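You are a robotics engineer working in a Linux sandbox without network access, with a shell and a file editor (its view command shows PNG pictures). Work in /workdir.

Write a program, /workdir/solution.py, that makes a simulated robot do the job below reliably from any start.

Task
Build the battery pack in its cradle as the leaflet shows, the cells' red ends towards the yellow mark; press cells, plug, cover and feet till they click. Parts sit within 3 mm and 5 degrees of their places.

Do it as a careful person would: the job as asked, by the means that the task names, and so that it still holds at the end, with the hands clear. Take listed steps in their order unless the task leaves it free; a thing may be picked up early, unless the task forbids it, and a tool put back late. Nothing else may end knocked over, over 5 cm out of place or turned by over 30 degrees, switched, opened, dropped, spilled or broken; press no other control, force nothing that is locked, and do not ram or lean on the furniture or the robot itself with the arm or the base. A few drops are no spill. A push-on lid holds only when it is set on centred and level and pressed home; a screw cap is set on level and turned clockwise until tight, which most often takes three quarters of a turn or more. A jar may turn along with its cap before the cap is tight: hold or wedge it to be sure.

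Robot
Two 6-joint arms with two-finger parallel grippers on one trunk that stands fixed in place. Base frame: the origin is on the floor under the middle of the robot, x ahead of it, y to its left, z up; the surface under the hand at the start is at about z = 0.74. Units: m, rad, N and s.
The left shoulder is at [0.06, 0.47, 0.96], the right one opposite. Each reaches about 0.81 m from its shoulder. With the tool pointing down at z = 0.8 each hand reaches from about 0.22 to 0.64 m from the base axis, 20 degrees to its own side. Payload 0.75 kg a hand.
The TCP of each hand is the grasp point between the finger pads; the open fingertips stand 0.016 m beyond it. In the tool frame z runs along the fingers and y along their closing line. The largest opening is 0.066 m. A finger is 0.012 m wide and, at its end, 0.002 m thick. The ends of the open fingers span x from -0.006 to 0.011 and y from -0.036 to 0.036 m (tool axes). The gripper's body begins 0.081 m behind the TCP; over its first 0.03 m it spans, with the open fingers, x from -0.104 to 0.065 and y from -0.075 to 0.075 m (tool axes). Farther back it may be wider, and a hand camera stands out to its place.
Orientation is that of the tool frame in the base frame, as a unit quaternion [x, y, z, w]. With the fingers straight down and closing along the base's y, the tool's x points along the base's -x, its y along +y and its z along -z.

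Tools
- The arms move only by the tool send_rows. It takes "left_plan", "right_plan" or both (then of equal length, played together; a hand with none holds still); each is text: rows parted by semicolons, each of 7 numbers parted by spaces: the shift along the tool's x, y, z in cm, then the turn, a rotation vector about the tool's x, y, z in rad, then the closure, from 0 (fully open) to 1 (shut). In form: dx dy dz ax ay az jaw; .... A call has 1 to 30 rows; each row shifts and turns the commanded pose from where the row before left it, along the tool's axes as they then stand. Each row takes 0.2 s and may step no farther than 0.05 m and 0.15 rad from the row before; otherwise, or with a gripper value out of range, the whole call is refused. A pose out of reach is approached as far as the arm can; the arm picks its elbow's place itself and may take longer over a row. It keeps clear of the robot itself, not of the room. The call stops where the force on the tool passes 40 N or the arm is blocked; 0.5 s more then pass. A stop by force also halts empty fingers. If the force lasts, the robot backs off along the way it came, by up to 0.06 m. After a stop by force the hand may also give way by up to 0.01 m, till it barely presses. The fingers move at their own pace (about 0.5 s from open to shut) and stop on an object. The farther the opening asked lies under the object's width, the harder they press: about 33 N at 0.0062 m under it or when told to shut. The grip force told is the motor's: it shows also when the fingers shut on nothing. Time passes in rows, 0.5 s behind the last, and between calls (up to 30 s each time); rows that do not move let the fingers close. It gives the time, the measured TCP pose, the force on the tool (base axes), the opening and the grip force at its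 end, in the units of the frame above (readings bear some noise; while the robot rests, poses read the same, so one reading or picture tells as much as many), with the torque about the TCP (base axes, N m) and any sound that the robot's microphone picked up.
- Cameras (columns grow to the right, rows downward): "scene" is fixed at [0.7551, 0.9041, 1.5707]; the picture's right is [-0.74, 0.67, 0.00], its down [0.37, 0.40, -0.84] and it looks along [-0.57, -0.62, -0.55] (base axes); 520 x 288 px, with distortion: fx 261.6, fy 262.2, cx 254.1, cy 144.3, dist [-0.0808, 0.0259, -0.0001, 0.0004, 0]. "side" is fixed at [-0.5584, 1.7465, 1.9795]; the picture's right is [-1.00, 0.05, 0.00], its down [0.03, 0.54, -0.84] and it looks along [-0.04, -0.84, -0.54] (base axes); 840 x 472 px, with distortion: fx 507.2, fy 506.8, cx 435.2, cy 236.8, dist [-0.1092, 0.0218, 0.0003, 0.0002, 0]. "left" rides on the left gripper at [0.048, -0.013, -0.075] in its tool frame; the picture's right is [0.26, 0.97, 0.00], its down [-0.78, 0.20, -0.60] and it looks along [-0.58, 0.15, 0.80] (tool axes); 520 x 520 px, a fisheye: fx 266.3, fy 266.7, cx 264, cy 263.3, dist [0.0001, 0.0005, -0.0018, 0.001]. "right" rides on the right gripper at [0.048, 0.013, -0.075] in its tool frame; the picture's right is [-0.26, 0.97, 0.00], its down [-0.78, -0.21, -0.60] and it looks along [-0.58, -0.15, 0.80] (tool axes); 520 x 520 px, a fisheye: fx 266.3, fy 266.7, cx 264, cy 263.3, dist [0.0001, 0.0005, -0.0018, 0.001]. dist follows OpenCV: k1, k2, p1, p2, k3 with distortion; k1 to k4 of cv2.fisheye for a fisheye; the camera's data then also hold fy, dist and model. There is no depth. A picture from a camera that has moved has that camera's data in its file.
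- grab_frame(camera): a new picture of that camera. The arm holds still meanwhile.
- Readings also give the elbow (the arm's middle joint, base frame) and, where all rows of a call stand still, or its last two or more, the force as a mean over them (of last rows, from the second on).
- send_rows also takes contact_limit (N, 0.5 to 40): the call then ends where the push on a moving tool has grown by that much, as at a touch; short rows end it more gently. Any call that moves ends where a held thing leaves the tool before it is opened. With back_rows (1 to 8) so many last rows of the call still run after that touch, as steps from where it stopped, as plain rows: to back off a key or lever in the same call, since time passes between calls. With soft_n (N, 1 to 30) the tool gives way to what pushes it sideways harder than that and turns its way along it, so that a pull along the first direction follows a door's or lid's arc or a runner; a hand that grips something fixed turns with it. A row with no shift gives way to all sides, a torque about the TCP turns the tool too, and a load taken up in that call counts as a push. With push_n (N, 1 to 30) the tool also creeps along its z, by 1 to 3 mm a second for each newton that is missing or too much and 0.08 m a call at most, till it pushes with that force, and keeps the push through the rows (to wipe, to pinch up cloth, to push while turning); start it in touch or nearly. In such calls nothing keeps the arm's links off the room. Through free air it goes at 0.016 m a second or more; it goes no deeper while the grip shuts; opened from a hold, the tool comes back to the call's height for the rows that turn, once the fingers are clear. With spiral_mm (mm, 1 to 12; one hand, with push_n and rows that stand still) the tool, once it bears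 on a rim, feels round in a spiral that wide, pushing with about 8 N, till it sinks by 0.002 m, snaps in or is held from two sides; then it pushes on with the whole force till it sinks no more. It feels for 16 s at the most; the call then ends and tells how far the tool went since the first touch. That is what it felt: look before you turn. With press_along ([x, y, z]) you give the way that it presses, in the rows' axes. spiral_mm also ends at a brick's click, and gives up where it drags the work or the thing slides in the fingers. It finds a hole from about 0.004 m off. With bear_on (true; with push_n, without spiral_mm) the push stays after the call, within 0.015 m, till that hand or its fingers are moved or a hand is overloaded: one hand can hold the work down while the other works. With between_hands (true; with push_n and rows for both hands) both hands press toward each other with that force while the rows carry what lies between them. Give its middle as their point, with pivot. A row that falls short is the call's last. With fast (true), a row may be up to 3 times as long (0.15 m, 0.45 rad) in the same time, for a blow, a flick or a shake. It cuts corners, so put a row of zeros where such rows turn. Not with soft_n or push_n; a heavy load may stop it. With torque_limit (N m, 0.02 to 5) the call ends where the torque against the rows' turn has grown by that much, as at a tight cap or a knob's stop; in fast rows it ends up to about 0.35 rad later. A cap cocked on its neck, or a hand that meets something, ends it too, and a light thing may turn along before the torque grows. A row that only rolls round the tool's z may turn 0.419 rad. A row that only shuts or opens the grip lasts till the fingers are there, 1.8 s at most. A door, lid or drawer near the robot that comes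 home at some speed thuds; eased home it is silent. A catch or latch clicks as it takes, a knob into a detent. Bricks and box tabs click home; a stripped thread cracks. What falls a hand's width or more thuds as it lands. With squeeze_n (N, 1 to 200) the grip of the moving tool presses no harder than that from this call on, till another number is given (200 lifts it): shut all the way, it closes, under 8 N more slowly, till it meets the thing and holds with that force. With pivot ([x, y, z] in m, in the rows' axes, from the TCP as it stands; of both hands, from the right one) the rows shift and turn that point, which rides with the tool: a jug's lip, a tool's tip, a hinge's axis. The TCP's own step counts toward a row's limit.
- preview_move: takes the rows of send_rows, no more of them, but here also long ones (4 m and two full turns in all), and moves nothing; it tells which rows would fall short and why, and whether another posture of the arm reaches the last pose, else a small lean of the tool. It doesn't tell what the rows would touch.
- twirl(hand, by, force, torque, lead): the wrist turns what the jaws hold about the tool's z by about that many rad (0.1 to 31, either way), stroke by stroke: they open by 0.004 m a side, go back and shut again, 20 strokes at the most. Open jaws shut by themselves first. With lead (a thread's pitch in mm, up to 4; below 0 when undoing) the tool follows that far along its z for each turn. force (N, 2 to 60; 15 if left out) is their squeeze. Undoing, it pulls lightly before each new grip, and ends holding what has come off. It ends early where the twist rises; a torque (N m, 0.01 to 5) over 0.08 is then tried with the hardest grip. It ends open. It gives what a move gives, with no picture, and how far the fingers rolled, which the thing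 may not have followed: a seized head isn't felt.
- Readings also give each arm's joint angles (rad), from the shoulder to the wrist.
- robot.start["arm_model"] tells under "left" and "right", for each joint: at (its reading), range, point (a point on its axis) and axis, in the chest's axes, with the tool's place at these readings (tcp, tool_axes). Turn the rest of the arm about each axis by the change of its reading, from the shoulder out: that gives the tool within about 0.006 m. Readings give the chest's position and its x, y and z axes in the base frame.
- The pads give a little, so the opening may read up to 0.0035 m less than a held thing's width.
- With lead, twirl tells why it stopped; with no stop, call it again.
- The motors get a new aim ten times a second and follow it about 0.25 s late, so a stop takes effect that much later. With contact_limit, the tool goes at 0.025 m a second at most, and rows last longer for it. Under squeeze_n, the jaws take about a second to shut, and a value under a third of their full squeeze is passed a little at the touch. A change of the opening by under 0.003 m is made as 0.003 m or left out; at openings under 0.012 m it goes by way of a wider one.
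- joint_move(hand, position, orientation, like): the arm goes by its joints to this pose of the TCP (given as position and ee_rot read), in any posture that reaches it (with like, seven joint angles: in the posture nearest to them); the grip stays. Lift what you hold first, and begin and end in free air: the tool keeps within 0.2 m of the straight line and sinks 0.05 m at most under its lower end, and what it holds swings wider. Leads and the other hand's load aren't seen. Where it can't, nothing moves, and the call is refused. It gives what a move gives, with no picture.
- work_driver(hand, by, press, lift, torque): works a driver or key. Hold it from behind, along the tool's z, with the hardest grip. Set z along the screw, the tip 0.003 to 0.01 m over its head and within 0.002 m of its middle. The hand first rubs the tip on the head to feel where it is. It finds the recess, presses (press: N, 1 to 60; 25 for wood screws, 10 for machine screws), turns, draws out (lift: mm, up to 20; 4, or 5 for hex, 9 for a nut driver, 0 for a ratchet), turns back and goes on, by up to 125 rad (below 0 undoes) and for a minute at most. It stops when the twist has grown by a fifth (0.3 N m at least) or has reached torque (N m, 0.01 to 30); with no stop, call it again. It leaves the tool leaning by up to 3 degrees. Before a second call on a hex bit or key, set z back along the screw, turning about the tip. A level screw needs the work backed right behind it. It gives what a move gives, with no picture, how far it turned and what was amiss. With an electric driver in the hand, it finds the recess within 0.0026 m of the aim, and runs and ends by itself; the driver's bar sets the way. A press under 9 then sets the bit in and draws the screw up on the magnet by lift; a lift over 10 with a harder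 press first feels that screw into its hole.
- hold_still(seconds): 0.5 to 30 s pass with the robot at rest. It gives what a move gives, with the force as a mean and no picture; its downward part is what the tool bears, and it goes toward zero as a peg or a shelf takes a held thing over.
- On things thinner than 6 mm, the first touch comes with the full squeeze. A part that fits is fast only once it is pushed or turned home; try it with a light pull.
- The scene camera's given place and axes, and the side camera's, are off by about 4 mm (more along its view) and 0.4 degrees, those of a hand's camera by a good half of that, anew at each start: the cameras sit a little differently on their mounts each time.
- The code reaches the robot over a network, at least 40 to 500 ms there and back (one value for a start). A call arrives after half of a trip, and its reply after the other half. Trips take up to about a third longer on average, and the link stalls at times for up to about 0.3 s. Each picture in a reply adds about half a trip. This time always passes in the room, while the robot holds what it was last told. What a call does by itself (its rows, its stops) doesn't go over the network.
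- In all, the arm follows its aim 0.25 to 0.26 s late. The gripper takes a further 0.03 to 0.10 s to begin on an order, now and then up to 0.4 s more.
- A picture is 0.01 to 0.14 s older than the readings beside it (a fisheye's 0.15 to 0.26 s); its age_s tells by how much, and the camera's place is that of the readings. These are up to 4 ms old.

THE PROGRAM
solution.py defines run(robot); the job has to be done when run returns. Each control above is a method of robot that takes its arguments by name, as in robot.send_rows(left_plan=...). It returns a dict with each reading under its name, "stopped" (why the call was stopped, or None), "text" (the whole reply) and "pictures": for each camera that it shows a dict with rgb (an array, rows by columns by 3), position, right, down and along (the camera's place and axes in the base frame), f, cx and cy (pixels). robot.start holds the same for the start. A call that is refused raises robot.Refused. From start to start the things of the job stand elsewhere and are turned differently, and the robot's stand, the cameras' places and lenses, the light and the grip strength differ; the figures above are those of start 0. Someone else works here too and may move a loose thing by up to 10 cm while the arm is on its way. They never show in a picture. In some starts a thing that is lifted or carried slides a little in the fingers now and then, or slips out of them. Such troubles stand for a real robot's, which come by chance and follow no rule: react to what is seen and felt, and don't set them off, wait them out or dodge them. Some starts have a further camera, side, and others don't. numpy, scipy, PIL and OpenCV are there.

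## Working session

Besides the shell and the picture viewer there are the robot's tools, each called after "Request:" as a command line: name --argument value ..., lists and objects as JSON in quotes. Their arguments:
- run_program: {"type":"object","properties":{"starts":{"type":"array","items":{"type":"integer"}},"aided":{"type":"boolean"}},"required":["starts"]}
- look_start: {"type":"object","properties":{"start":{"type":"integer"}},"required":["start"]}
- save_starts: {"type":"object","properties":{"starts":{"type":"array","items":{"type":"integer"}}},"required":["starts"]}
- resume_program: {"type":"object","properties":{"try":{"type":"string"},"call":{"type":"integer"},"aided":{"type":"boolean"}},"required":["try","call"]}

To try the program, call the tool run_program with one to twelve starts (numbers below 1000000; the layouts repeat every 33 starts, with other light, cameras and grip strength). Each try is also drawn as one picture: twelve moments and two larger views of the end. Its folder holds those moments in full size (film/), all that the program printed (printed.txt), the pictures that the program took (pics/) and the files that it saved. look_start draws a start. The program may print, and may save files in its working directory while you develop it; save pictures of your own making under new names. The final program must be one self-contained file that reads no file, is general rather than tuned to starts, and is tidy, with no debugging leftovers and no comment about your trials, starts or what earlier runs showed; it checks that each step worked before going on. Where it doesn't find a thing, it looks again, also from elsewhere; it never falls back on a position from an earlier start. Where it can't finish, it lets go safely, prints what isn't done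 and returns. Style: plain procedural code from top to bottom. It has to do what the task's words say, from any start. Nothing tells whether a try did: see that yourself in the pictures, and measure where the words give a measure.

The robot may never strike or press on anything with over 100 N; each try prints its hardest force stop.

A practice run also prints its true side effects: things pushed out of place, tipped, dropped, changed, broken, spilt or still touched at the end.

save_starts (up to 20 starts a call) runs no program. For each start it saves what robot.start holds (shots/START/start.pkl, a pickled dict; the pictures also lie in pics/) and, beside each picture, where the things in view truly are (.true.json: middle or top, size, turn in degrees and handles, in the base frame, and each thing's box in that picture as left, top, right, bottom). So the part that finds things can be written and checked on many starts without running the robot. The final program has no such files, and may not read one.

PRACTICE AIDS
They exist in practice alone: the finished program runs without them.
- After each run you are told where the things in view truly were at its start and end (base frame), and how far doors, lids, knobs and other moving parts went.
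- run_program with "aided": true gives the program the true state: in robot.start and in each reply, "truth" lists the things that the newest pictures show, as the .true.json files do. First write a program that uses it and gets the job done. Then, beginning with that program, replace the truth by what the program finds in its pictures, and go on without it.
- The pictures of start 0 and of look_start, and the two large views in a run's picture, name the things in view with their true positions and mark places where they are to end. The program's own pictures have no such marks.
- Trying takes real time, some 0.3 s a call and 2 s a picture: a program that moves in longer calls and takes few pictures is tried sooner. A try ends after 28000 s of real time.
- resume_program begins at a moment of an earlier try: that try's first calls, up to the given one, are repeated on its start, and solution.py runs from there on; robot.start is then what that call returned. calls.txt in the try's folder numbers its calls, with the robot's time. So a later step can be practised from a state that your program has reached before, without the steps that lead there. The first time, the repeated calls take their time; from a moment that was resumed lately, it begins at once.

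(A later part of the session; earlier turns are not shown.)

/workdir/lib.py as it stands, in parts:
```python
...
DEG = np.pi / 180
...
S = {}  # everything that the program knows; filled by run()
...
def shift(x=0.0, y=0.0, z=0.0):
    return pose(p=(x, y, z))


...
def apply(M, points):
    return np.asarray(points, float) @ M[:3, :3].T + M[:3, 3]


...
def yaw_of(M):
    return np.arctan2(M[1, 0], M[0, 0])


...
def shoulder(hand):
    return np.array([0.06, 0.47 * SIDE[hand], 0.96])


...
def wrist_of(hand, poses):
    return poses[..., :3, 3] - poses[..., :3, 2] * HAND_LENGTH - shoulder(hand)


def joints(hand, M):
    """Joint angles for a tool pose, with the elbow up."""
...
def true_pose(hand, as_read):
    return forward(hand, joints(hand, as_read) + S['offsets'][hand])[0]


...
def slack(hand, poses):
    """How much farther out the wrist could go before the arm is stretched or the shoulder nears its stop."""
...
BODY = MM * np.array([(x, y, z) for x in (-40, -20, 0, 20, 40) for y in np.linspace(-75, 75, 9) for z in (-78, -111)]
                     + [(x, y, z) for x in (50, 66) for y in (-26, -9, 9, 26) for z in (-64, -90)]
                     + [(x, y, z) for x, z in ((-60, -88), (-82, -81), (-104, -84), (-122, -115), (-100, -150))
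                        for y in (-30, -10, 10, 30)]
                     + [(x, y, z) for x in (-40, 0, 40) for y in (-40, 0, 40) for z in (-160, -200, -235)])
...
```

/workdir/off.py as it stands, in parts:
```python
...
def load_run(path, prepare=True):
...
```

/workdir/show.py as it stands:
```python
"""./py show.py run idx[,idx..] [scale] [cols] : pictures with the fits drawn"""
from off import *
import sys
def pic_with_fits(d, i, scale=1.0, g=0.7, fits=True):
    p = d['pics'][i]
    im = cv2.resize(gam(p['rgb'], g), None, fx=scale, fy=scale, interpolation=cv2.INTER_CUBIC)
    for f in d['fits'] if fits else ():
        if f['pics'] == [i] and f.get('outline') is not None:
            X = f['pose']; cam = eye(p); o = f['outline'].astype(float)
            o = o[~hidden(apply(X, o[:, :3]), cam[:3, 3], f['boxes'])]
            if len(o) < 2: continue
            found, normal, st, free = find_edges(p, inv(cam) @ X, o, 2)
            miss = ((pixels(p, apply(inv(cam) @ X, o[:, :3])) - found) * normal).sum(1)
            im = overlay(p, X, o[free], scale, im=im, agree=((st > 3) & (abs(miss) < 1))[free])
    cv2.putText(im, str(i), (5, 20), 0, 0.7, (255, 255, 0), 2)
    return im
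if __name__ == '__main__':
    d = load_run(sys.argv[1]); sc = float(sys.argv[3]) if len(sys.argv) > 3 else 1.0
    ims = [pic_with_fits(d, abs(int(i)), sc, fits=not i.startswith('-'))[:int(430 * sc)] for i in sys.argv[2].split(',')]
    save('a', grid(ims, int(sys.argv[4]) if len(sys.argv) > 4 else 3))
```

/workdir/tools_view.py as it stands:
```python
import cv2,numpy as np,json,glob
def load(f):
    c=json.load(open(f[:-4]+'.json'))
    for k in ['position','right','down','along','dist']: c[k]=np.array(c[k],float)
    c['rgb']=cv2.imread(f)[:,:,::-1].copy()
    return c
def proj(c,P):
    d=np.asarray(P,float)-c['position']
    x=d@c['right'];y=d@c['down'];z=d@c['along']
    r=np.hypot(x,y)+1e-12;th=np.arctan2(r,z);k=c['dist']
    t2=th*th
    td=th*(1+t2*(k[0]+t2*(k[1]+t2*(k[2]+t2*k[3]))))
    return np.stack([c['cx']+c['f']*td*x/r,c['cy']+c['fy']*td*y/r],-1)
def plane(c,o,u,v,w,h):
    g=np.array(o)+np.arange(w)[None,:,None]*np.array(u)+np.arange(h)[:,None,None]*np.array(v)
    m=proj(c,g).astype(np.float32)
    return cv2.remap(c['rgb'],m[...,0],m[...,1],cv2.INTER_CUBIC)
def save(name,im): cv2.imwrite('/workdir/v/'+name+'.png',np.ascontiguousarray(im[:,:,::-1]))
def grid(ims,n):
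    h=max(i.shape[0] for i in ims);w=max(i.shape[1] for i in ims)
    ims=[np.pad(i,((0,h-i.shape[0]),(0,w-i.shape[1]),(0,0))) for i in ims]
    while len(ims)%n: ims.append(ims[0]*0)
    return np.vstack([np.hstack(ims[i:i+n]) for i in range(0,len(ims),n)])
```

Request:
run_program --starts '[200,201,202,203,204,205,206,207,208,209,210,212]'

```text
start 200: the program ran to its end; ended at 775 s after 475 calls; force stops 0; side effects: none; picture: runs/043_start200/film.png
truly, at the start (base frame, m): battery shell middle [0.458, 0.277, 0.747], turned -162.0 degrees; protection board middle [0.363, 0.043, 0.753], turned -88.0 degrees; battery cell middle [0.3, 0.252, 0.749], turned -107.0 degrees; battery cell middle [0.305, 0.046, 0.753], turned -161.0 degrees; battery cell middle [0.28, -0.267, 0.749], turned -81.0 degrees; battery cell middle [0.432, 0.08, 0.753], turned -168.0 degrees; battery cell middle [0.486, -0.014, 0.755], turned 106.0 degrees; battery cell middle [0.548, 0.069, 0.753], turned 138.0 degrees; plug block middle [0.48, -0.328, 0.748], turned 129.0 degrees; battery cover middle [0.43, -0.2, 0.75], turned 10.0 degrees; rubber foot middle [0.362, -0.282, 0.746], turned -141.0 degrees; rubber foot middle [0.577, -0.238, 0.746], turned 159.0 degrees; cell holder middle [0.324, 0.041, 0.745], turned -88.0 degrees; laptop drive middle [0.492, 0.425, 0.795], turned -125.0 degrees; drive holder middle [0.492, 0.425, 0.753], turned -125.0 degrees; dusty fan middle [0.447, -0.42, 0.746], turned -78.0 degrees
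truly, at the end (base frame, m): battery shell middle [0.493, 0.049, 0.753], turned -90.0 degrees; protection board middle [0.492, 0.059, 0.758], turned -90.0 degrees; battery cell middle [0.478, 0.058, 0.759], turned -90.0 degrees; battery cell middle [0.478, -0.012, 0.758], turned -90.0 degrees; battery cell middle [0.507, 0.058, 0.758], turned -90.0 degrees; battery cell middle [0.507, -0.012, 0.758], turned -90.0 degrees; battery cell middle [0.478, 0.128, 0.759], turned -90.0 degrees; plug block middle [0.493, -0.061, 0.759], turned -90.0 degrees; battery cover middle [0.493, 0.058, 0.763], turned -90.0 degrees; rubber foot middle [0.493, 0.136, 0.777], turned 89.0 degrees; rubber foot middle [0.493, -0.02, 0.777], turned -90.0 degrees; laptop drive middle [0.492, 0.425, 0.795], turned -125.0 degrees; dusty fan middle [0.447, -0.42, 0.746], turned -78.0 degrees; thumb nut middle [0.49, -0.548, 0.781], turned -90.0 degrees; drive holder middle [0.492, 0.425, 0.753], turned -125.0 degrees; clamp bar middle [0.49, -0.578, 0.777], turned -90.0 degrees
S1116112 S1116112 sh+ ce+ ce+ ce+ ce+ ce+ ce+ bo+ pl+ co+ fo+ anchor spiral fo+ S1116112 clicks 10 cpu 74

start 201: the program ran to its end; ended at 983 s after 530 calls; force stops 0; side effects: none; picture: runs/043_start201/film.png
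truly, at the start (base frame, m): battery shell middle [0.492, 0.145, 0.747], turned 15.0 degrees; protection board middle [0.409, -0.113, 0.753], turned -93.0 degrees; battery cell middle [0.435, -0.135, 0.749], turned -116.0 degrees; battery cell middle [0.552, 0.064, 0.749], turned -180.0 degrees; battery cell middle [0.614, -0.102, 0.749], turned -101.0 degrees; battery cell middle [0.376, 0.048, 0.749], turned 0.0 degrees; battery cell middle [0.494, -0.071, 0.754], turned 21.0 degrees; battery cell middle [0.35, -0.013, 0.753], turned -22.0 degrees; plug block middle [0.541, -0.405, 0.748], turned 50.0 degrees; battery cover middle [0.455, -0.297, 0.75], turned 0.0 degrees; rubber foot middle [0.674, -0.38, 0.746], turned -89.0 degrees; rubber foot middle [0.363, -0.434, 0.746], turned -162.0 degrees; cell holder middle [0.37, -0.111, 0.745], turned -93.0 degrees; laptop drive middle [0.542, 0.275, 0.795], turned -125.0 degrees
truly, at the end (base frame, m): battery shell middle [0.542, -0.101, 0.753], turned -90.0 degrees; protection board middle [0.542, -0.092, 0.758], turned 90.0 degrees; battery cell middle [0.556, -0.021, 0.759], turned -90.0 degrees; battery cell middle [0.528, -0.162, 0.759], turned -90.0 degrees; battery cell middle [0.527, -0.022, 0.758], turned -90.0 degrees; battery cell middle [0.527, -0.092, 0.758], turned -90.0 degrees; battery cell middle [0.557, -0.091, 0.758], turned -90.0 degrees; battery cell middle [0.557, -0.161, 0.758], turned -89.0 degrees; plug block middle [0.542, -0.211, 0.759], turned -90.0 degrees; battery cover middle [0.542, -0.092, 0.763], turned -90.0 degrees; rubber foot middle [0.542, -0.014, 0.777], turned -90.0 degrees; rubber foot middle [0.542, -0.17, 0.777], turned 92.0 degrees; green network lead middle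 [0.516, 0.415, 0.743]; dusty fan middle [0.497, -0.57, 0.746], turned -78.0 degrees; laptop drive middle [0.542, 0.275, 0.795], turned -125.0 degrees; drive holder middle [0.542, 0.275, 0.753], turned -125.0 degrees
S1116112 S1116112 sh+ ce+ ce+ ce+ ce+ ce+ ce+ anchor spiral S1116112 bo+ anchor spiral pl+ anchor spiral co+ anchor spiral tips+ fo+ fo+ S1116112 clicks 10 cpu 86

start 202: the program ran to its end; ended at 968 s after 562 calls; force stops 0; side effects: none; picture: runs/043_start202/film.png
truly, at the start (base frame, m): battery shell middle [0.443, 0.293, 0.747], turned -8.0 degrees; protection board middle [0.367, 0.046, 0.753], turned -91.0 degrees; battery cell middle [0.484, 0.117, 0.755], turned 53.0 degrees; battery cell middle [0.415, 0.176, 0.749], turned 114.0 degrees; battery cell middle [0.459, 0.009, 0.755], turned 61.0 degrees; battery cell middle [0.298, 0.049, 0.753], turned -151.0 degrees; battery cell middle [0.382, -0.304, 0.749], turned -86.0 degrees; battery cell middle [0.588, -0.002, 0.749], turned 81.0 degrees; plug block middle [0.469, -0.253, 0.748], turned 61.0 degrees; battery cover middle [0.398, -0.158, 0.75], turned -2.0 degrees; rubber foot middle [0.578, -0.147, 0.746], turned -71.0 degrees; rubber foot middle [0.598, -0.106, 0.746], turned 21.0 degrees; cell holder middle [0.328, 0.047, 0.745], turned -91.0 degrees; laptop drive middle [0.492, 0.425, 0.795], turned -125.0 degrees; dusty fan middle [0.447, -0.42, 0.746], turned -78.0 degrees; drive holder middle [0.492, 0.425, 0.753], turned -125.0 degrees
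truly, at the end (base frame, m): battery shell middle [0.492, 0.051, 0.753], turned -90.0 degrees; protection board middle [0.492, 0.059, 0.758], turned -90.0 degrees; battery cell middle [0.477, 0.13, 0.759], turned -90.0 degrees; battery cell middle [0.506, 0.13, 0.758], turned -90.0 degrees; battery cell middle [0.477, 0.06, 0.758], turned -90.0 degrees; battery cell middle [0.506, 0.06, 0.759], turned -91.0 degrees; battery cell middle [0.506, -0.01, 0.759], turned -90.0 degrees; battery cell middle [0.477, -0.01, 0.759], turned -89.0 degrees; plug block middle [0.492, -0.06, 0.759], turned -90.0 degrees; battery cover middle [0.492, 0.06, 0.763], turned -90.0 degrees; rubber foot middle [0.492, -0.018, 0.777], turned -89.0 degrees; rubber foot middle [0.492, 0.138, 0.777], turned -90.0 degrees; laptop drive middle [0.492, 0.425, 0.795], turned -125.0 degrees; dusty fan middle [0.447, -0.42, 0.746], turned -78.0 degrees; drive holder middle [0.492, 0.425, 0.753], turned -125.0 degrees; thumb nut middle [0.49, -0.548, 0.781], turned -90.0 degrees
S1116112 S1116112 sh+ ce+ ce+ ce+ ce+ ce+ tips- ce- ce+ bo+ pl+ co+ fo+ S1116112 fo+ S1116112 clicks 10 cpu 82

start 203: the program ran to its end; ended at 1008 s after 576 calls; force stops 0; side effects: none; picture: runs/043_start203/film.png
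truly, at the start (base frame, m): battery shell middle [0.392, 0.139, 0.747], turned -11.0 degrees; protection board middle [0.381, -0.068, 0.753], turned -86.0 degrees; battery cell middle [0.504, -0.154, 0.755], turned -64.0 degrees; battery cell middle [0.304, 0.027, 0.755], turned 43.0 degrees; battery cell middle [0.43, -0.183, 0.749], turned 98.0 degrees; battery cell middle [0.327, -0.171, 0.753], turned 98.0 degrees; battery cell middle [0.551, -0.034, 0.753], turned 148.0 degrees; battery cell middle [0.579, -0.115, 0.749], turned 132.0 degrees; plug block middle [0.457, -0.488, 0.748], turned -62.0 degrees; battery cover middle [0.433, -0.329, 0.75], turned 7.0 degrees; rubber foot middle [0.577, -0.184, 0.746], turned 1.0 degrees; rubber foot middle [0.376, -0.251, 0.746], turned 17.0 degrees; laptop drive middle [0.492, 0.275, 0.795], turned -125.0 degrees; cell holder middle [0.342, -0.071, 0.745], turned -86.0 degrees; drive holder middle [0.492, 0.275, 0.753], turned -125.0 degrees; green plug middle [0.542, 0.369, 0.746], turned -90.0 degrees
truly, at the end (base frame, m): battery shell middle [0.493, -0.099, 0.753], turned -90.0 degrees; protection board middle [0.493, -0.09, 0.758], turned 90.0 degrees; battery cell middle [0.478, -0.09, 0.759], turned -90.0 degrees; battery cell middle [0.478, -0.16, 0.758], turned -89.0 degrees; battery cell middle [0.507, -0.09, 0.759], turned -89.0 degrees; battery cell middle [0.507, -0.02, 0.759], turned -90.0 degrees; battery cell middle [0.507, -0.16, 0.759], turned -89.0 degrees; battery cell middle [0.478, -0.02, 0.759], turned -90.0 degrees; plug block middle [0.493, -0.21, 0.759], turned -91.0 degrees; battery cover middle [0.493, -0.09, 0.763], turned -90.0 degrees; rubber foot middle [0.493, -0.012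, 0.777], turned 91.0 degrees; rubber foot middle [0.493, -0.168, 0.777], turned -90.0 degrees; green network lead middle [0.466, 0.415, 0.743]; dusty fan middle [0.447, -0.57, 0.746], turned -78.0 degrees; laptop drive middle [0.492, 0.275, 0.795], turned -125.0 degrees; drive holder middle [0.492, 0.275, 0.753], turned -125.0 degrees
S1116112 S1116112out sh- S1116112 sh+ ce+ ce+ ce+ ce+ ce+ ce+ bo- S1116012 close+ S1116012 close+ tips+ pl+ anchor spiral co+ fo+ anchor spiral fo+ S1116112 clicks 10 cpu 111

start 204: the program ran to its end; ended at 885 s after 554 calls; force stops 0; side effects: none; picture: runs/043_start204/film.png
truly, at the start (base frame, m): battery shell middle [0.48, 0.218, 0.747], turned 2.0 degrees; protection board middle [0.367, -0.029, 0.753], turned -96.0 degrees; battery cell middle [0.404, 0.288, 0.749], turned -21.0 degrees; battery cell middle [0.423, 0.116, 0.749], turned 130.0 degrees; battery cell middle [0.505, 0.035, 0.755], turned 54.0 degrees; battery cell middle [0.585, -0.04, 0.749], turned -14.0 degrees; battery cell middle [0.304, -0.029, 0.754], turned 136.0 degrees; battery cell middle [0.359, 0.138, 0.749], turned -52.0 degrees; plug block middle [0.365, -0.282, 0.748], turned 87.0 degrees; battery cover middle [0.555, -0.201, 0.75], turned -2.0 degrees; rubber foot middle [0.464, -0.396, 0.746], turned 139.0 degrees; rubber foot middle [0.343, -0.209, 0.746], turned -51.0 degrees; cell holder middle [0.329, -0.025, 0.745], turned -96.0 degrees; laptop drive middle [0.492, 0.375, 0.795], turned -125.0 degrees; drive holder middle [0.492, 0.375, 0.753], turned -125.0 degrees; leaflet middle [0.744, 0.089, 0.873], turned -86.0 degrees
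truly, at the end (base frame, m): battery shell middle [0.491, 0.001, 0.753], turned -90.0 degrees; protection board middle [0.491, 0.01, 0.758], turned -90.0 degrees; battery cell middle [0.506, 0.01, 0.758], turned -90.0 degrees; battery cell middle [0.506, -0.06, 0.759], turned -90.0 degrees; battery cell middle [0.506, 0.08, 0.758], turned -90.0 degrees; battery cell middle [0.477, 0.01, 0.758], turned -90.0 degrees; battery cell middle [0.477, 0.08, 0.758], turned -90.0 degrees; plug block middle [0.491, -0.11, 0.759], turned -90.0 degrees; battery cover middle [0.491, 0.01, 0.763], turned 90.0 degrees; rubber foot middle [0.491, 0.088, 0.777], turned -90.0 degrees; rubber foot middle [0.492, -0.068, 0.777], turned 91.0 degrees; dusty fan middle [0.447, -0.47, 0.746], turned -78.0 degrees; laptop drive middle [0.492, 0.375, 0.795], turned -125.0 degrees; green network lead middle [0.466, 0.515, 0.743]; drive holder middle [0.492, 0.375, 0.753], turned -125.0 degrees; thumb nut middle [0.49, -0.598, 0.781], turned -90.0 degrees
S1116112 S1116112 sh+ ce+ ce+ ce+ ce+ ce+ ce+ S1116112 bo+ S1116112 pl+ co+ S1116112 fo+ S1116112 fo+ S1116112 clicks 10 cpu 107

start 205: the program ran to its end; ended at 1100 s after 608 calls; force stops 2, the hardest at 40 N; side effects: none; picture: runs/043_start205/film.png
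truly, at the start (base frame, m): battery shell middle [0.432, 0.21, 0.747], turned 0.0 degrees; protection board middle [0.373, -0.046, 0.753], turned -96.0 degrees; battery cell middle [0.523, -0.009, 0.755], turned -120.0 degrees; battery cell middle [0.487, -0.305, 0.749], turned -24.0 degrees; battery cell middle [0.363, 0.135, 0.749], turned 32.0 degrees; battery cell middle [0.454, -0.019, 0.755], turned -108.0 degrees; battery cell middle [0.44, 0.082, 0.753], turned -175.0 degrees; battery cell middle [0.501, -0.107, 0.755], turned 120.0 degrees; plug block middle [0.587, -0.358, 0.748], turned 153.0 degrees; battery cover middle [0.387, -0.236, 0.75], turned -2.0 degrees; rubber foot middle [0.344, -0.328, 0.746], turned -101.0 degrees; rubber foot middle [0.413, -0.353, 0.746], turned -160.0 degrees; cell holder middle [0.334, -0.042, 0.745], turned -96.0 degrees; dusty fan middle [0.447, -0.52, 0.746], turned -78.0 degrees; laptop drive middle [0.492, 0.325, 0.795], turned -125.0 degrees; drive holder middle [0.492, 0.325, 0.753], turned -125.0 degrees
truly, at the end (base frame, m): battery shell middle [0.493, -0.05, 0.753], turned -90.0 degrees; battery cell middle [0.478, -0.041, 0.758], turned -90.0 degrees; battery cell middle [0.478, 0.029, 0.759], turned -89.0 degrees; battery cell middle [0.507, 0.029, 0.759], turned -90.0 degrees; battery cell middle [0.507, -0.041, 0.759], turned -90.0 degrees; battery cell middle [0.478, -0.111, 0.759], turned -90.0 degrees; battery cell middle [0.507, -0.111, 0.759], turned -90.0 degrees; plug block middle [0.493, -0.161, 0.759], turned -89.0 degrees; battery cover middle [0.493, -0.041, 0.763], turned -90.0 degrees; rubber foot middle [0.493, 0.037, 0.777], turned -90.0 degrees; rubber foot middle [0.493,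 -0.119, 0.777], turned 90.0 degrees; dusty fan middle [0.447, -0.52, 0.746], turned -78.0 degrees; green network lead middle [0.466, 0.465, 0.743]; laptop drive middle [0.492, 0.325, 0.795], turned -125.0 degrees; drive holder middle [0.492, 0.325, 0.753], turned -125.0 degrees; green plug middle [0.542, 0.419, 0.746], turned -90.0 degrees
S1116112 S1116112 slip S1116112 STOP S1116112 STOP S1116112 S1116112 sh+ ce+ ce+ ce+ ce+ ce+ ce+ bo+ pl+ co+ fo+ anchor spiral fo+ S1116112 clicks 10 cpu 154

start 206: the program ran to its end; ended at 913 s after 553 calls; force stops 0; side effects: none; picture: runs/043_start206/film.png
truly, at the start (base frame, m): battery shell middle [0.466, 0.287, 0.747], turned 161.0 degrees; protection board middle [0.383, 0.06, 0.753], turned -93.0 degrees; battery cell middle [0.428, 0.018, 0.749], turned 110.0 degrees; battery cell middle [0.327, -0.195, 0.749], turned -167.0 degrees; battery cell middle [0.444, 0.102, 0.754], turned 168.0 degrees; battery cell middle [0.51, -0.031, 0.755], turned -91.0 degrees; battery cell middle [0.516, 0.131, 0.755], turned 108.0 degrees; battery cell middle [0.56, 0.048, 0.749], turned -129.0 degrees; plug block middle [0.569, -0.029, 0.748], turned 33.0 degrees; battery cover middle [0.434, -0.12, 0.75], turned -3.0 degrees; rubber foot middle [0.538, -0.275, 0.746], turned 140.0 degrees; rubber foot middle [0.55, -0.192, 0.746], turned 32.0 degrees; cell holder middle [0.344, 0.062, 0.745], turned -93.0 degrees; laptop drive middle [0.492, 0.425, 0.795], turned -125.0 degrees; drive holder middle [0.492, 0.425, 0.753], turned -125.0 degrees; dusty fan middle [0.447, -0.42, 0.746], turned -78.0 degrees
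truly, at the end (base frame, m): battery shell middle [0.493, 0.05, 0.753], turned -90.0 degrees; protection board middle [0.493, 0.059, 0.758], turned -90.0 degrees; battery cell middle [0.507, 0.059, 0.758], turned -90.0 degrees; battery cell middle [0.478, -0.011, 0.759], turned -90.0 degrees; battery cell middle [0.507, -0.011, 0.758], turned -90.0 degrees; battery cell middle [0.478, 0.059, 0.759], turned -91.0 degrees; battery cell middle [0.507, 0.129, 0.758], turned -91.0 degrees; battery cell middle [0.478, 0.129, 0.758], turned -91.0 degrees; plug block middle [0.492, -0.06, 0.759], turned -90.0 degrees; battery cover middle [0.493, 0.059, 0.763], turned 90.0 degrees; rubber foot middle [0.493, 0.137, 0.777], turned -90.0 degrees; rubber foot middle [0.492, -0.019, 0.777], turned 90.0 degrees; laptop drive middle [0.492, 0.425, 0.795], turned -125.0 degrees; dusty fan middle [0.447, -0.42, 0.746], turned -78.0 degrees; thumb nut middle [0.49, -0.548, 0.781], turned -90.0 degrees; drive holder middle [0.492, 0.425, 0.753], turned -125.0 degrees
S1116112 S1116112 sh+ ce+ ce+ ce+ ce+ ce+ ce- ce+ bo+ anchor spiral pl+ co+ fo+ fo+ S1116112 clicks 10 cpu 88

start 207: the program ran to its end; ended at 866 s after 491 calls; force stops 1, the hardest at 40 N; side effects: none; picture: runs/043_start207/film.png
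truly, at the start (base frame, m): battery shell middle [0.393, 0.338, 0.747], turned -12.0 degrees; protection board middle [0.312, 0.112, 0.753], turned -92.0 degrees; battery cell middle [0.526, 0.181, 0.749], turned 77.0 degrees; battery cell middle [0.397, 0.137, 0.754], turned -156.0 degrees; battery cell middle [0.352, 0.084, 0.749], turned 50.0 degrees; battery cell middle [0.399, 0.245, 0.749], turned 9.0 degrees; battery cell middle [0.322, -0.227, 0.749], turned 78.0 degrees; battery cell middle [0.545, -0.023, 0.749], turned 54.0 degrees; plug block middle [0.474, -0.194, 0.748], turned -79.0 degrees; battery cover middle [0.359, -0.124, 0.75], turned -6.0 degrees; rubber foot middle [0.364, 0.0, 0.746], turned 2.0 degrees; cell holder middle [0.273, 0.113, 0.745], turned -92.0 degrees; laptop drive middle [0.442, 0.475, 0.795], turned -125.0 degrees; drive holder middle [0.442, 0.475, 0.753], turned -125.0 degrees; leaflet middle [0.714, 0.071, 0.873], turned -91.0 degrees; dusty fan middle [0.397, -0.37, 0.746], turned -78.0 degrees
truly, at the end (base frame, m): battery shell middle [0.442, 0.1, 0.753], turned -90.0 degrees; battery cell middle [0.457, 0.109, 0.759], turned -90.0 degrees; battery cell middle [0.428, 0.109, 0.758], turned -91.0 degrees; battery cell middle [0.457, 0.039, 0.758], turned -91.0 degrees; battery cell middle [0.428, 0.039, 0.758], turned -89.0 degrees; battery cell middle [0.428, 0.179, 0.758], turned -91.0 degrees; plug block middle [0.442, -0.01, 0.759], turned -90.0 degrees; battery cover middle [0.442, 0.109, 0.763], turned -90.0 degrees; rubber foot middle [0.442, 0.187, 0.777], turned -90.0 degrees; rubber foot middle [0.442, 0.031, 0.777], turned -90.0 degrees; laptop drive middle [0.442, 0.475, 0.795], turned -125.0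 degrees; thumb nut middle [0.44, -0.498, 0.781], turned -90.0 degrees; dusty fan middle [0.397, -0.37, 0.746], turned -78.0 degrees; clamp bar middle [0.44, -0.528, 0.777], turned -90.0 degrees; thumb nut middle [0.44, -0.558, 0.781], turned -90.0 degrees; drive holder middle [0.442, 0.475, 0.753], turned -125.0 degrees
S1116112 S1116112 sh+ ce+ ce+ ce+ S1116112 ce+ ce+ STOP S1116112 ce+ bo+ anchor spiral pl+ co+ S1116112 fo+ fo+ S1116112 clicks 10 cpu 92

start 208: the program ran to its end; ended at 796 s after 468 calls; force stops 0; side effects: none; picture: runs/043_start208/film.png
truly, at the start (base frame, m): battery shell middle [0.43, 0.274, 0.747], turned -12.0 degrees; protection board middle [0.346, 0.05, 0.753], turned -89.0 degrees; battery cell middle [0.342, 0.167, 0.753], turned 94.0 degrees; battery cell middle [0.298, 0.109, 0.753], turned 1.0 degrees; battery cell middle [0.376, -0.192, 0.749], turned -134.0 degrees; battery cell middle [0.447, 0.08, 0.755], turned 157.0 degrees; battery cell middle [0.533, -0.014, 0.749], turned -120.0 degrees; battery cell middle [0.446, -0.034, 0.755], turned 102.0 degrees; plug block middle [0.326, -0.119, 0.748], turned 124.0 degrees; battery cover middle [0.478, -0.299, 0.75], turned 13.0 degrees; rubber foot middle [0.47, -0.115, 0.746], turned 91.0 degrees; rubber foot middle [0.241, -0.133, 0.746], turned -55.0 degrees; cell holder middle [0.307, 0.049, 0.745], turned -89.0 degrees; laptop drive middle [0.442, 0.425, 0.795], turned -125.0 degrees; dusty fan middle [0.397, -0.42, 0.746], turned -78.0 degrees; drive holder middle [0.442, 0.425, 0.753], turned -125.0 degrees
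truly, at the end (base frame, m): battery shell middle [0.442, 0.05, 0.753], turned -90.0 degrees; battery cell middle [0.456, 0.129, 0.759], turned -91.0 degrees; battery cell middle [0.456, 0.059, 0.758], turned -91.0 degrees; battery cell middle [0.427, -0.011, 0.758], turned -90.0 degrees; battery cell middle [0.427, 0.129, 0.759], turned -91.0 degrees; battery cell middle [0.456, -0.011, 0.758], turned -90.0 degrees; plug block middle [0.441, -0.061, 0.759], turned -90.0 degrees; battery cover middle [0.442, 0.059, 0.763], turned -90.0 degrees; rubber foot middle [0.442, 0.137, 0.777], turned -90.0 degrees; rubber foot middle [0.442, -0.019, 0.777], turned 90.0 degrees; laptop drive middle [0.442, 0.425, 0.795], turned -125.0 degrees; dusty fan middle [0.397, -0.42, 0.746], turned -78.0 degrees; thumb nut middle [0.44, -0.548, 0.781], turned -90.0 degrees; drive holder middle [0.442, 0.425, 0.753], turned -125.0 degrees; clamp bar middle [0.44, -0.578, 0.777], turned -90.0 degrees; green network lead middle [0.416, 0.565, 0.743]
S1116112 S1116112 sh+ ce+ ce+ ce+ ce+ ce+ ce+ bo+ pl+ anchor spiral co+ fo+ fo+ S1116112 clicks 10 cpu 68

start 209: the program ran to its end; ended at 1004 s after 599 calls; force stops 2, the hardest at 40 N; side effects: none; picture: runs/043_start209/film.png
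truly, at the start (base frame, m): battery shell middle [0.556, 0.183, 0.747], turned 12.0 degrees; protection board middle [0.426, -0.045, 0.753], turned -98.0 degrees; battery cell middle [0.606, -0.032, 0.752], turned -10.0 degrees; battery cell middle [0.538, -0.012, 0.755], turned 78.0 degrees; battery cell middle [0.516, -0.085, 0.755], turned 166.0 degrees; battery cell middle [0.478, 0.057, 0.749], turned -122.0 degrees; battery cell middle [0.407, -0.162, 0.753], turned -62.0 degrees; battery cell middle [0.44, -0.391, 0.749], turned -160.0 degrees; plug block middle [0.634, -0.187, 0.748], turned 176.0 degrees; battery cover middle [0.441, -0.278, 0.75], turned 9.0 degrees; rubber foot middle [0.544, -0.369, 0.746], turned -36.0 degrees; rubber foot middle [0.33, -0.361, 0.746], turned -121.0 degrees; cell holder middle [0.387, -0.039, 0.745], turned -98.0 degrees; dusty fan middle [0.497, -0.52, 0.746], turned -78.0 degrees; leaflet middle [0.8, -0.077, 0.873], turned -91.0 degrees
truly, at the end (base frame, m): battery shell middle [0.542, -0.05, 0.753], turned -90.0 degrees; protection board middle [0.543, -0.041, 0.758], turned -90.0 degrees; battery cell middle [0.528, -0.041, 0.759], turned -90.0 degrees; battery cell middle [0.556, -0.111, 0.758], turned -90.0 degrees; battery cell middle [0.528, 0.029, 0.758], turned -90.0 degrees; battery cell middle [0.557, -0.041, 0.759], turned -90.0 degrees; battery cell middle [0.557, 0.029, 0.759], turned -90.0 degrees; battery cell middle [0.528, -0.111, 0.758], turned -90.0 degrees; plug block middle [0.542, -0.161, 0.759], turned -90.0 degrees; battery cover middle [0.542, -0.041, 0.763], turned -90.0 degrees; rubber foot middle [0.542, -0.119, 0.777], turned 90.0 degrees; rubber foot middle [0.542, 0.037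, 0.777], turned -90.0 degrees; green network lead middle [0.516, 0.465, 0.743]; dusty fan middle [0.497, -0.52, 0.746], turned -78.0 degrees; laptop drive middle [0.542, 0.325, 0.795], turned -125.0 degrees; drive holder middle [0.542, 0.325, 0.753], turned -125.0 degrees
S1116112 anchor spiral S1116112 sh+ ce+ ce+ ce+ ce+ ce+ anchor spiral tips+ ce+ anchor spiral S1116112 bo+ pl+ anchor spiral anchor spiral S1116112 co+ fo+ fo+ S1116112 clicks 10 cpu 107

start 210: the program ran to its end; ended at 985 s after 469 calls; force stops 0; side effects: none; picture: runs/043_start210/film.png
truly, at the start (base frame, m): battery shell middle [0.398, 0.204, 0.747], turned 9.0 degrees; protection board middle [0.352, -0.016, 0.753], turned -97.0 degrees; battery cell middle [0.517, -0.012, 0.749], turned -165.0 degrees; battery cell middle [0.314, 0.113, 0.753], turned 52.0 degrees; battery cell middle [0.291, -0.109, 0.753], turned -131.0 degrees; battery cell middle [0.512, -0.075, 0.752], turned -12.0 degrees; battery cell middle [0.541, 0.036, 0.749], turned -111.0 degrees; battery cell middle [0.393, -0.003, 0.749], turned 90.0 degrees; plug block middle [0.536, -0.163, 0.748], turned 31.0 degrees; battery cover middle [0.388, -0.232, 0.75], turned 16.0 degrees; rubber foot middle [0.313, -0.362, 0.746], turned -55.0 degrees; rubber foot middle [0.44, -0.327, 0.746], turned -166.0 degrees; laptop drive middle [0.442, 0.375, 0.795], turned -125.0 degrees; drive holder middle [0.442, 0.375, 0.753], turned -125.0 degrees; cell holder middle [0.313, -0.011, 0.745], turned -97.0 degrees; green plug middle [0.492, 0.469, 0.746], turned -90.0 degrees
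truly, at the end (base frame, m): battery shell middle [0.443, 0.001, 0.753], turned -90.0 degrees; protection board middle [0.443, 0.01, 0.758], turned 90.0 degrees; battery cell middle [0.428, 0.08, 0.758], turned -90.0 degrees; battery cell middle [0.457, 0.01, 0.759], turned -90.0 degrees; battery cell middle [0.428, 0.01, 0.758], turned -90.0 degrees; battery cell middle [0.428, -0.06, 0.759], turned -90.0 degrees; battery cell middle [0.457, 0.08, 0.758], turned -90.0 degrees; battery cell middle [0.457, -0.06, 0.758], turned -90.0 degrees; plug block middle [0.443, -0.11, 0.759], turned -90.0 degrees; battery cover middle [0.443, 0.01, 0.763], turned -90.0 degrees; rubber foot middle [0.443, -0.068, 0.777], turned 90.0 degrees; rubber foot middle [0.443, 0.088, 0.777], turned 90.0 degrees; laptop drive middle [0.442, 0.375, 0.795], turned -125.0 degrees; dusty fan middle [0.397, -0.47, 0.746], turned -78.0 degrees; green network lead middle [0.416, 0.515, 0.743]; drive holder middle [0.442, 0.375, 0.753], turned -125.0 degrees
S1116112 S1116112 sh+ ce+ ce+ ce+ ce+ ce+ ce+ bo+ pl+ co+ fo+ fo+ S1116112 clicks 10 cpu 79

start 212: the program ran to its end; ended at 798 s after 516 calls; force stops 0; side effects: none; picture: runs/043_start212/film.png
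truly, at the start (base frame, m): battery shell middle [0.464, 0.21, 0.747], turned -166.0 degrees; protection board middle [0.38, -0.026, 0.753], turned -95.0 degrees; battery cell middle [0.538, -0.047, 0.754], turned -31.0 degrees; battery cell middle [0.448, -0.033, 0.754], turned 3.0 degrees; battery cell middle [0.577, 0.09, 0.749], turned 92.0 degrees; battery cell middle [0.455, -0.192, 0.749], turned -74.0 degrees; battery cell middle [0.431, -0.116, 0.752], turned 145.0 degrees; battery cell middle [0.294, -0.148, 0.752], turned 119.0 degrees; plug block middle [0.358, -0.369, 0.748], turned 124.0 degrees; battery cover middle [0.643, -0.29, 0.75], turned -91.0 degrees; rubber foot middle [0.398, -0.264, 0.746], turned 92.0 degrees; cell holder middle [0.342, -0.022, 0.745], turned -95.0 degrees; dusty fan middle [0.447, -0.47, 0.746], turned -78.0 degrees; laptop drive middle [0.492, 0.375, 0.795], turned -125.0 degrees; drive holder middle [0.492, 0.375, 0.753], turned -125.0 degrees; leaflet middle [0.717, 0.072, 0.873], turned -87.0 degrees
truly, at the end (base frame, m): battery shell middle [0.492, 0.0, 0.753], turned -90.0 degrees; protection board middle [0.492, 0.009, 0.758], turned -90.0 degrees; battery cell middle [0.477, -0.061, 0.758], turned -89.0 degrees; battery cell middle [0.506, -0.061, 0.759], turned -90.0 degrees; battery cell middle [0.507, 0.079, 0.758], turned -91.0 degrees; battery cell middle [0.506, 0.009, 0.759], turned -90.0 degrees; battery cell middle [0.478, 0.079, 0.759], turned -91.0 degrees; plug block middle [0.492, -0.11, 0.759], turned -90.0 degrees; battery cover middle [0.492, 0.009, 0.763], turned -90.0 degrees; rubber foot middle [0.491, -0.069, 0.777], turned -90.0 degrees; rubber foot middle [0.492, 0.087, 0.777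], turned -90.0 degrees; laptop drive middle [0.492, 0.375, 0.795], turned -125.0 degrees; dusty fan middle [0.447, -0.47, 0.746], turned -78.0 degrees; green network lead middle [0.466, 0.515, 0.743]; drive holder middle [0.492, 0.375, 0.753], turned -125.0 degrees; thumb nut middle [0.49, -0.598, 0.781], turned -90.0 degrees
S1116112 S1116112 sh+ ce+ ce+ ce+ ce+ ce+ ce+ bo+ pl+ anchor spiral co+ anchor spiral S1116112 fo+ fo+ S1116112 clicks 10 cpu 88
```

```bash
cd /workdir; cut -c1-160 runs/043_start205/notes.txt | grep -v "SAID" | sed -n '1,/PLAN shell/p' | grep -B9 -A3 "STOP" | cut -c1-150; echo ------; cut -c1-160 runs/043_start207/notes.txt | grep -B8 -A6 "STOP"; echo -----; grep -B3 -A3 "force on the tool" runs/043_start209/notes.txt | cut -c1-130
```

```text
[237|34]  track True [-1.8 -0.3  0.6  0.  -0.9  0.5] 85 1.00
[237|34] PLAN cell right spot cost 2.9 lean 26 24 from [528.5 -19.9 754.5] to [ 345. -435.  749.]
[248|35]  track True [-0.  -0.2  1.  -0.   0.2 -0.1] 85 1.00
[250|35]  settle [2.5 2.2 5.3] [-0.  -0.2 -0.1]
[250|36]  track True [-0.3 -0.1  0.2 -0.   0.2 -0.1] 85 1.00
[252|36]  settle [-0.6 -0.6 -2. ] [ 0.1 -0.1 -0.1]
[256|36]  settle [-0.7 -0.8 -0.5] [-0.   0.1  0.1]
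[259|37]  grip True [ 0.6 -0.4  0.1  0.   0.4  0.1] [(53, 0.98), (51, 0.96)] w 17.0
[259|37] TAKE True [-3.7  0.4 -2.1  4.9  0.4 -4.2]
[262|37]   STOP stopped in row 7 (right hand): the held thing left the tool; the commanded pose is now the measured one
[264|37]  jaw 40.0 40.0
[288|45] SURVEY 1116112
[304|45] PLAN cell right spot cost 1.7 lean 0 0 from [493.9 -85.7 754.1] to [420. -60. 749.]
------
[429|67]  jaw 22.0 21.9
[432|68]  station [-0.2  0.3  0.6 -0.  -0.2 -0.2] play [-0.7  0.4 -0.1] [(176, 0.94), (183, 0.92)]
[432|68] PUT cell True
[432|68] PLAN cell left seat0 cost 5.9 lean 12 0 from [679.  391.9 747.8] to [421.7 108.9 757.6]
[440|69]  track True [ 0.2  0.3 -0.6 -0.   0.8  2. ] 80 0.94
[442|69]  settle [ 2.7 -0.7  9.1] [-0.3 -0.9 -0.2]
[442|70]  track True [-0.1 -0.2  0.5  0.   0.8  0.3] 80 0.94
[445|70]  settle [ 0.5 -0.1  2.9] [ 0.1 -0.4  0.2]
[447|70]   STOP stopped in row 3 (left hand): the force on the tool passed its limit at 40 N (the readings are from after the stop); the commanded pose is now t
[447|70]  settle [ 1.3 -0.3 20.3] [-0.1 -0.8  0.2]
[466|78] SURVEY 1116112
[479|78] TAKE False 
[479|78] PLAN cell left seat0 cost 6.2 lean 24 6 from [677.6 390.9 748.2] to [421.7 108.8 757.6]
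[490|79]  track True [-0.6  0.1 -0.   0.   0.1  2.2] 76 0.89
[493|79]  settle [0.3 0.1 0.5] [-0.3 -0.1 -0. ]
-----
[264|36]  settle [-0.5 -0.6 -1.3] [-0.   0.  -0.2]
[267|36]   push 3 [1.5 1.8 4. ] 8.7
[268|36]   push 8 [2.  2.  3.6] 14.4
[274|36]   FELT stopped in row 2 (left hand): the force on the tool passed its limit at 40 N (the readings are from after the stop
[274|36]   SAID the left tool went since the first touch: [0.0, 0.0008, -0.0033]
[274|36] ANCHOR left [542.5  32.9 762.8]
[274|36]   push spiral [1.  0.4 0. ] 0
--
[806|121]  settle [ 0.6 -0.1  2.7] [ 0.1 -0.   0. ]
[809|121]   push 3 [-0.3  0.8  6.6] 10.0
[810|121]   push 8 [-0.3  1.2  6.3] 15.5
[818|121]   FELT stopped in row 2 (right hand): the force on the tool passed its limit at 40 N (the readings are from after the st
[818|121]   SAID the right tool went since the first touch: [0.0008, 0.0006, -0.0012]
[818|121] ANCHOR right [545.5 -78.  775.3]
[819|121]   push spiral [-0.9  2.2  6.8] 0
```

```bash
cd /workdir && cut -c1-170 runs/043_start205/notes.txt | grep -v "SAID" | awk '/\[304\|45\]/{p=1} p' | sed -n '1,/PLAN shell/p' | grep -v "track T" | cut -c1-150 | head -40; grep -n "STOP" runs/043_start205/notes.txt | cut -c1-110; ./py show.py runs/043_start207 69,70 1.0 2
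```

```text
[304|45] PLAN cell right spot cost 1.7 lean 0 0 from [493.9 -85.7 754.1] to [420. -60. 749.]
[316|46]  settle [2.  2.3 2.3] [-0.4 -0.2  0.1]
[321|47]  settle [-1.  -0.4  1.2] [-0.1  0.1 -0.2]
[323|47]  settle [0.5 0.9 1.1] [ 0.2 -0.2  0.1]
[326|48]  grip True [-0.  -0.3  0.1 -0.   0.6 -0.3] [(46, 0.87), (46, 0.87)] w 17.0
[326|48] TAKE True [-5.   0.3 -3.3  3.7  0.4 -1.9]
[332|49]  grip True [ 0.2 -0.  -0.1  0.  -0.2 -0. ] [(47, 0.89), (48, 0.89)] w 17.0
[339|49]  jaw 40.0 40.0
[342|50] PLAN shell left seat0 cost 5.8 lean 35 36 from [431.5 201.3 740.9] to [496.3 -50.  745.1]
45:[262|37]   STOP stopped in row 7 (right hand): the held thing left the tool; the commanded pose is now the 
65:[368|52]   STOP stopped in row 1 (left hand): the force on the tool passed its limit at 40 N (the readings 
80:[437|64]   STOP stopped in row 1 (left hand): the force on the tool passed its limit at 40 N (the readings 
```

View /workdir/v/a.png

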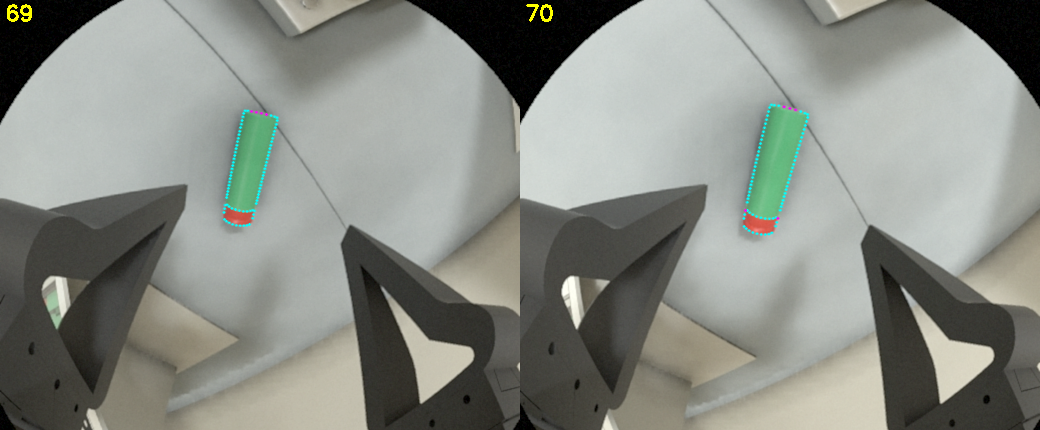

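```bash
cd /workdir && grep "PLAN cell.*spot" runs/043_start207/notes.txt | cut -c1-130; cut -c1-170 runs/043_start205/notes.txt | sed -n '58,100p' | grep -v "track T\|SAID" | cut -c1-140; cat > t.py <<'EOF'
from off import *
for run, idx in (('runs/043_start205', (52, 64)), ('runs/043_start207', (70,))):
    d = load_run(run, False)
    for i in idx:
        p = d['pics'][i]; M = true_pose(p['hand'], p['tool'])
        print(run, i, 'q', joints(p['hand'], p['tool']), 'slack', slack(p['hand'], M) * 1000, slack(p['hand'], shift(z=-0.03) @ M) * 1000, 'off', S['offsets'][p['hand']] / DEG)
EOF
./py t.py; ./py show.py runs/043_start205 51,52,64 0.9 3
```

```text
[72|11] PLAN cell left spot cost 2.2 lean 6 0 from [390.7 136.9 753.4] to [600. 345. 749.]
[342|50] PLAN shell left seat0 cost 5.8 lean 35 36 from [431.5 201.3 740.9] to [496.3 -50.  745.1]
[358|51]  settle [ 0.2 -1.2  0.6] [-0.3  0.2 -0.2]
[361|52]  settle [ 0.  -0.3 -0.3] [-0.1  0.1  0.2]
[367|52]  settle [ 0.4 -1.2  1.7] [-0.1 -0.4 -0.2]
[368|52]   STOP stopped in row 1 (left hand): the force on the tool passed its limit at 40 N (the readings are from after the stop); the com
[370|52]  jaw 80.0 66.0
[396|60] SURVEY 1116112
[413|60] TAKE False 
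[413|60] PLAN shell left seat0 cost 8.4 lean 11 11 from [434.  202.1 740.7] to [496.3 -50.  745.1]
[423|61]  settle [ 0.6 -1.1  1. ] [-0.2 -0.2 -0.2]
[423|62] TAKE False 
[423|62] PLAN shell left seat0 cost 8.8 lean 36 36 from [423.8 200.9 739.5] to [496.3 -50.  745.1]
[429|63]  settle [ 0.4 -2.2  0.4] [-0.2 -0.1 -0.4]
[431|64]  settle [ 0.8 -1.   0.3] [-0.2  0.  -0.1]
[436|64]  settle [ 0.1 -0.6  1.2] [ 0.4 -0.4 -0.5]
[437|64]   STOP stopped in row 1 (left hand): the force on the tool passed its limit at 40 N (the readings are from after the stop); the com
[440|64]  jaw 80.0 66.0
[465|72] SURVEY 1116112
[484|72] TAKE False 
[484|72] PLAN shell left spot cost 12.6 lean 0 0 from [354.7 201.9 740.1] to [375. 195. 740.]
[494|73]  settle [ 0.1 -0.3  1.1] [ 0.  -0.1 -0.1]
[495|74]  settle [ 0.4 -0.  -0.2] [ 0.1 -0.3  0.1]
[497|74]  settle [-1.   0.5 -1.1] [ 0.3  0.3 -0. ]
[500|75]  grip True [ 0.1 -0.3 -0.1  0.1  0.  -0.2] [(156, 0.87), (156, 0.87)] w 57.3
[500|75] TAKE True [ 3.9  0.3  0.5 -4.8  0.3  1.9]
[504|76]  grip True [ 0.1 -0.   0.   0.   0.   0. ] [(154, 0.86), (154, 0.86)] w 57.3
[511|76]  jaw 64.0 64.2
[514|77] PLAN shell left seat0 cost 6.4 lean 18 18 from [375.9 194.  739.4] to [496.3 -50.  745.1]
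[524|78]  settle [-0.2  0.2 -0.4] [ 0.1 -0.   0. ]
[525|79]  settle [-0.2  0.8 -0.6] [-0.2 -0.  -0.1]
[527|79]  settle [ 1.2 -2.   0.6] [-0.3 -0.   0.1]
runs/043_start205 52 q [-0.97  0.42  2.23  1.44  0.55  0.94] slack 272.0361822202818 263.67379896156325 off [ 0.15  0.22 -0.67 -3.3  -2.3  -0.91]
runs/043_start205 64 q [-0.99  0.41  2.24  1.47  0.55  0.9 ] slack 275.6966655340794 267.2286908658415 off [ 0.15  0.22 -0.67 -3.3  -2.3  -0.91]
runs/043_start207 70 q [-0.18  1.16  0.52  0.16  1.29  0.66] slack 3.6929251877996228 0.19089948750006247 off [ 0.03 -0.22  0.47  0.2   1.03  0.1 ]
```

View /workdir/v/a.png

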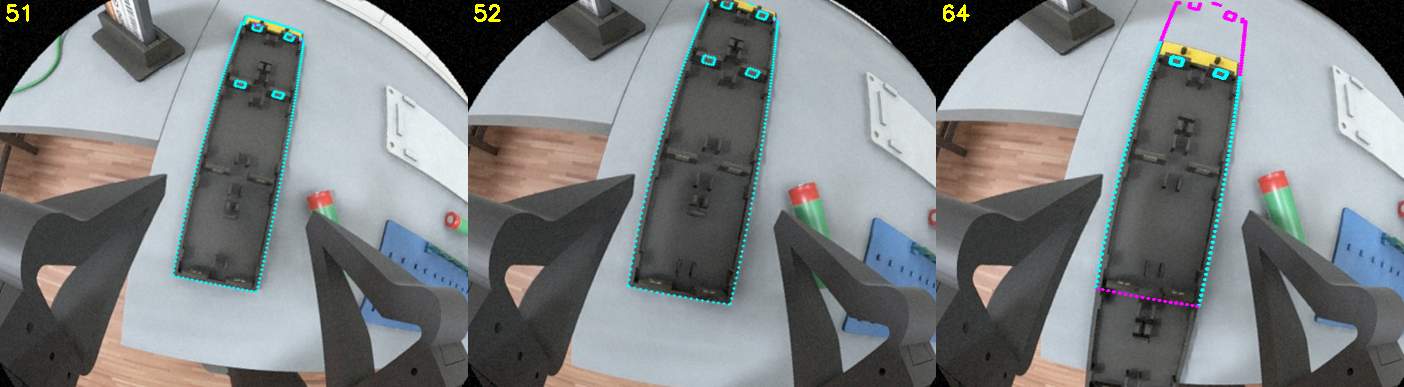

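```bash
cd /workdir && awk '$0 ~ /t ?[=:]? ?36[0-9]\./ || $0 ~ / 36[1-9]\.[0-9] s/' runs/043_start205/calls.txt | cut -c1-220 | head -12; sed -n 1,3p runs/043_start205/calls.txt | cut -c1-200; grep -A2 "STOP" runs/043_start205/notes.txt | cut -c1-260 | tail -8;  cut -c1-170 runs/043_start205/notes.txt | grep "track" | sed -n '/|61]/,/|64]/p'; cat > t.py <<'EOF'
from off import *
d = load_run('runs/043_start205', False)
for m in d['moves']:
    if 355 < m['t'] < 372: print(round(m['t']), (m['goal'] - m['read']) * 1000, (m['aim'] - m['read']) * 1000)
p = d['pics'][52]
for t in p['things']: print(t['kind'], (t['pose'][:3, 3] * 1000).round(), round(yaw_of(t['pose']) / DEG))
M = true_pose('left', p['tool']); print(M); print('wrist', wrist_of('left', M) + shoulder('left'))
B = apply(shift(z=-0.03) @ M, BODY); print('lowest body', B[B[:, 2].argmin()], 'min x', B[B[:, 0].argmin()])
EOF
./py t.py
```

```text
172 362.3 s send_rows
173 363.4 s send_rows
174 364.5 s send_rows
175 365.6 s send_rows
176 366.7 s send_rows
177 367.6 s send_rows
178 369.0 s send_rows
1 1.4 s joint_move
2 2.3 s joint_move
3 4.3 s send_rows
--
[368|52]   STOP stopped in row 1 (left hand): the force on the tool passed its limit at 40 N (the readings are from after the stop); the commanded pose is now the measured one
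[370|52]  jaw 80.0 66.0
[396|60] SURVEY 1116112
--
[437|64]   STOP stopped in row 1 (left hand): the force on the tool passed its limit at 40 N (the readings are from after the stop); the commanded pose is now the measured one
[440|64]  jaw 80.0 66.0
[465|72] SURVEY 1116112
[421|61]  track True [-1.7 -1.2 -0.6  0.1 -0.2 -0.1] 111 0.61
[423|62]  track True [-8.5 -0.2 -0.6 -0.2 -0.1  0. ] 156 0.92
[427|63]  track True [ 1.3  0.1  0.7 -0.   0.   0.1] 137 0.51
[429|64]  track True [ 1.1 -1.2  0.6 -0.1 -0.2  0.1] 136 0.59
356 [ -2.85  -4.35   2.95  13.9   -5.32 -14.26] [  7.51  -5.63   5.06  17.05 -12.7   -9.86]
358 [-2.26  2.68  1.31  4.19  7.84 -7.73] [ 1.42 -2.05  4.75 13.6  -1.94 -9.75]
360 [ -3.05   5.43  -3.85  12.15   5.62 -11.68] [ -0.39   2.85  -2.13  23.44   6.37 -17.17]
361 [ 0.5  -1.55  2.46  5.95 -0.64 -1.35] [  1.78   0.22  -9.74  22.7    2.64 -12.1 ]
cradle [496. -59. 745.] -91
holder [338. -48. 740.] 83
shell [432. 201. 740.] 0
cover [ 388. -244.  740.] 177
cell [ 409. -150.  748.] 90
cell [ 497. -406.  748.] 136
cell [ 487. -314.  748.] -25
cell [ 558. -255.  748.] -89
cell [370. 128. 750.] 31
cell [422. -61. 749.] 90
board [378. -54. 744.] 83
plug [ 586. -368.  748.] -79
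foot [ 412. -360.  738.] 15
foot [ 344. -334.  738.] 77
[[ 0.81 -0.01  0.59  0.36]
 [-0.   -1.   -0.01  0.2 ]
 [ 0.59  0.01 -0.81  0.78]
 [ 0.    0.    0.    1.  ]]
wrist [0.24 0.2  0.95]
lowest body [0.23 0.23 0.76] min x [0.19 0.16 0.92]
```

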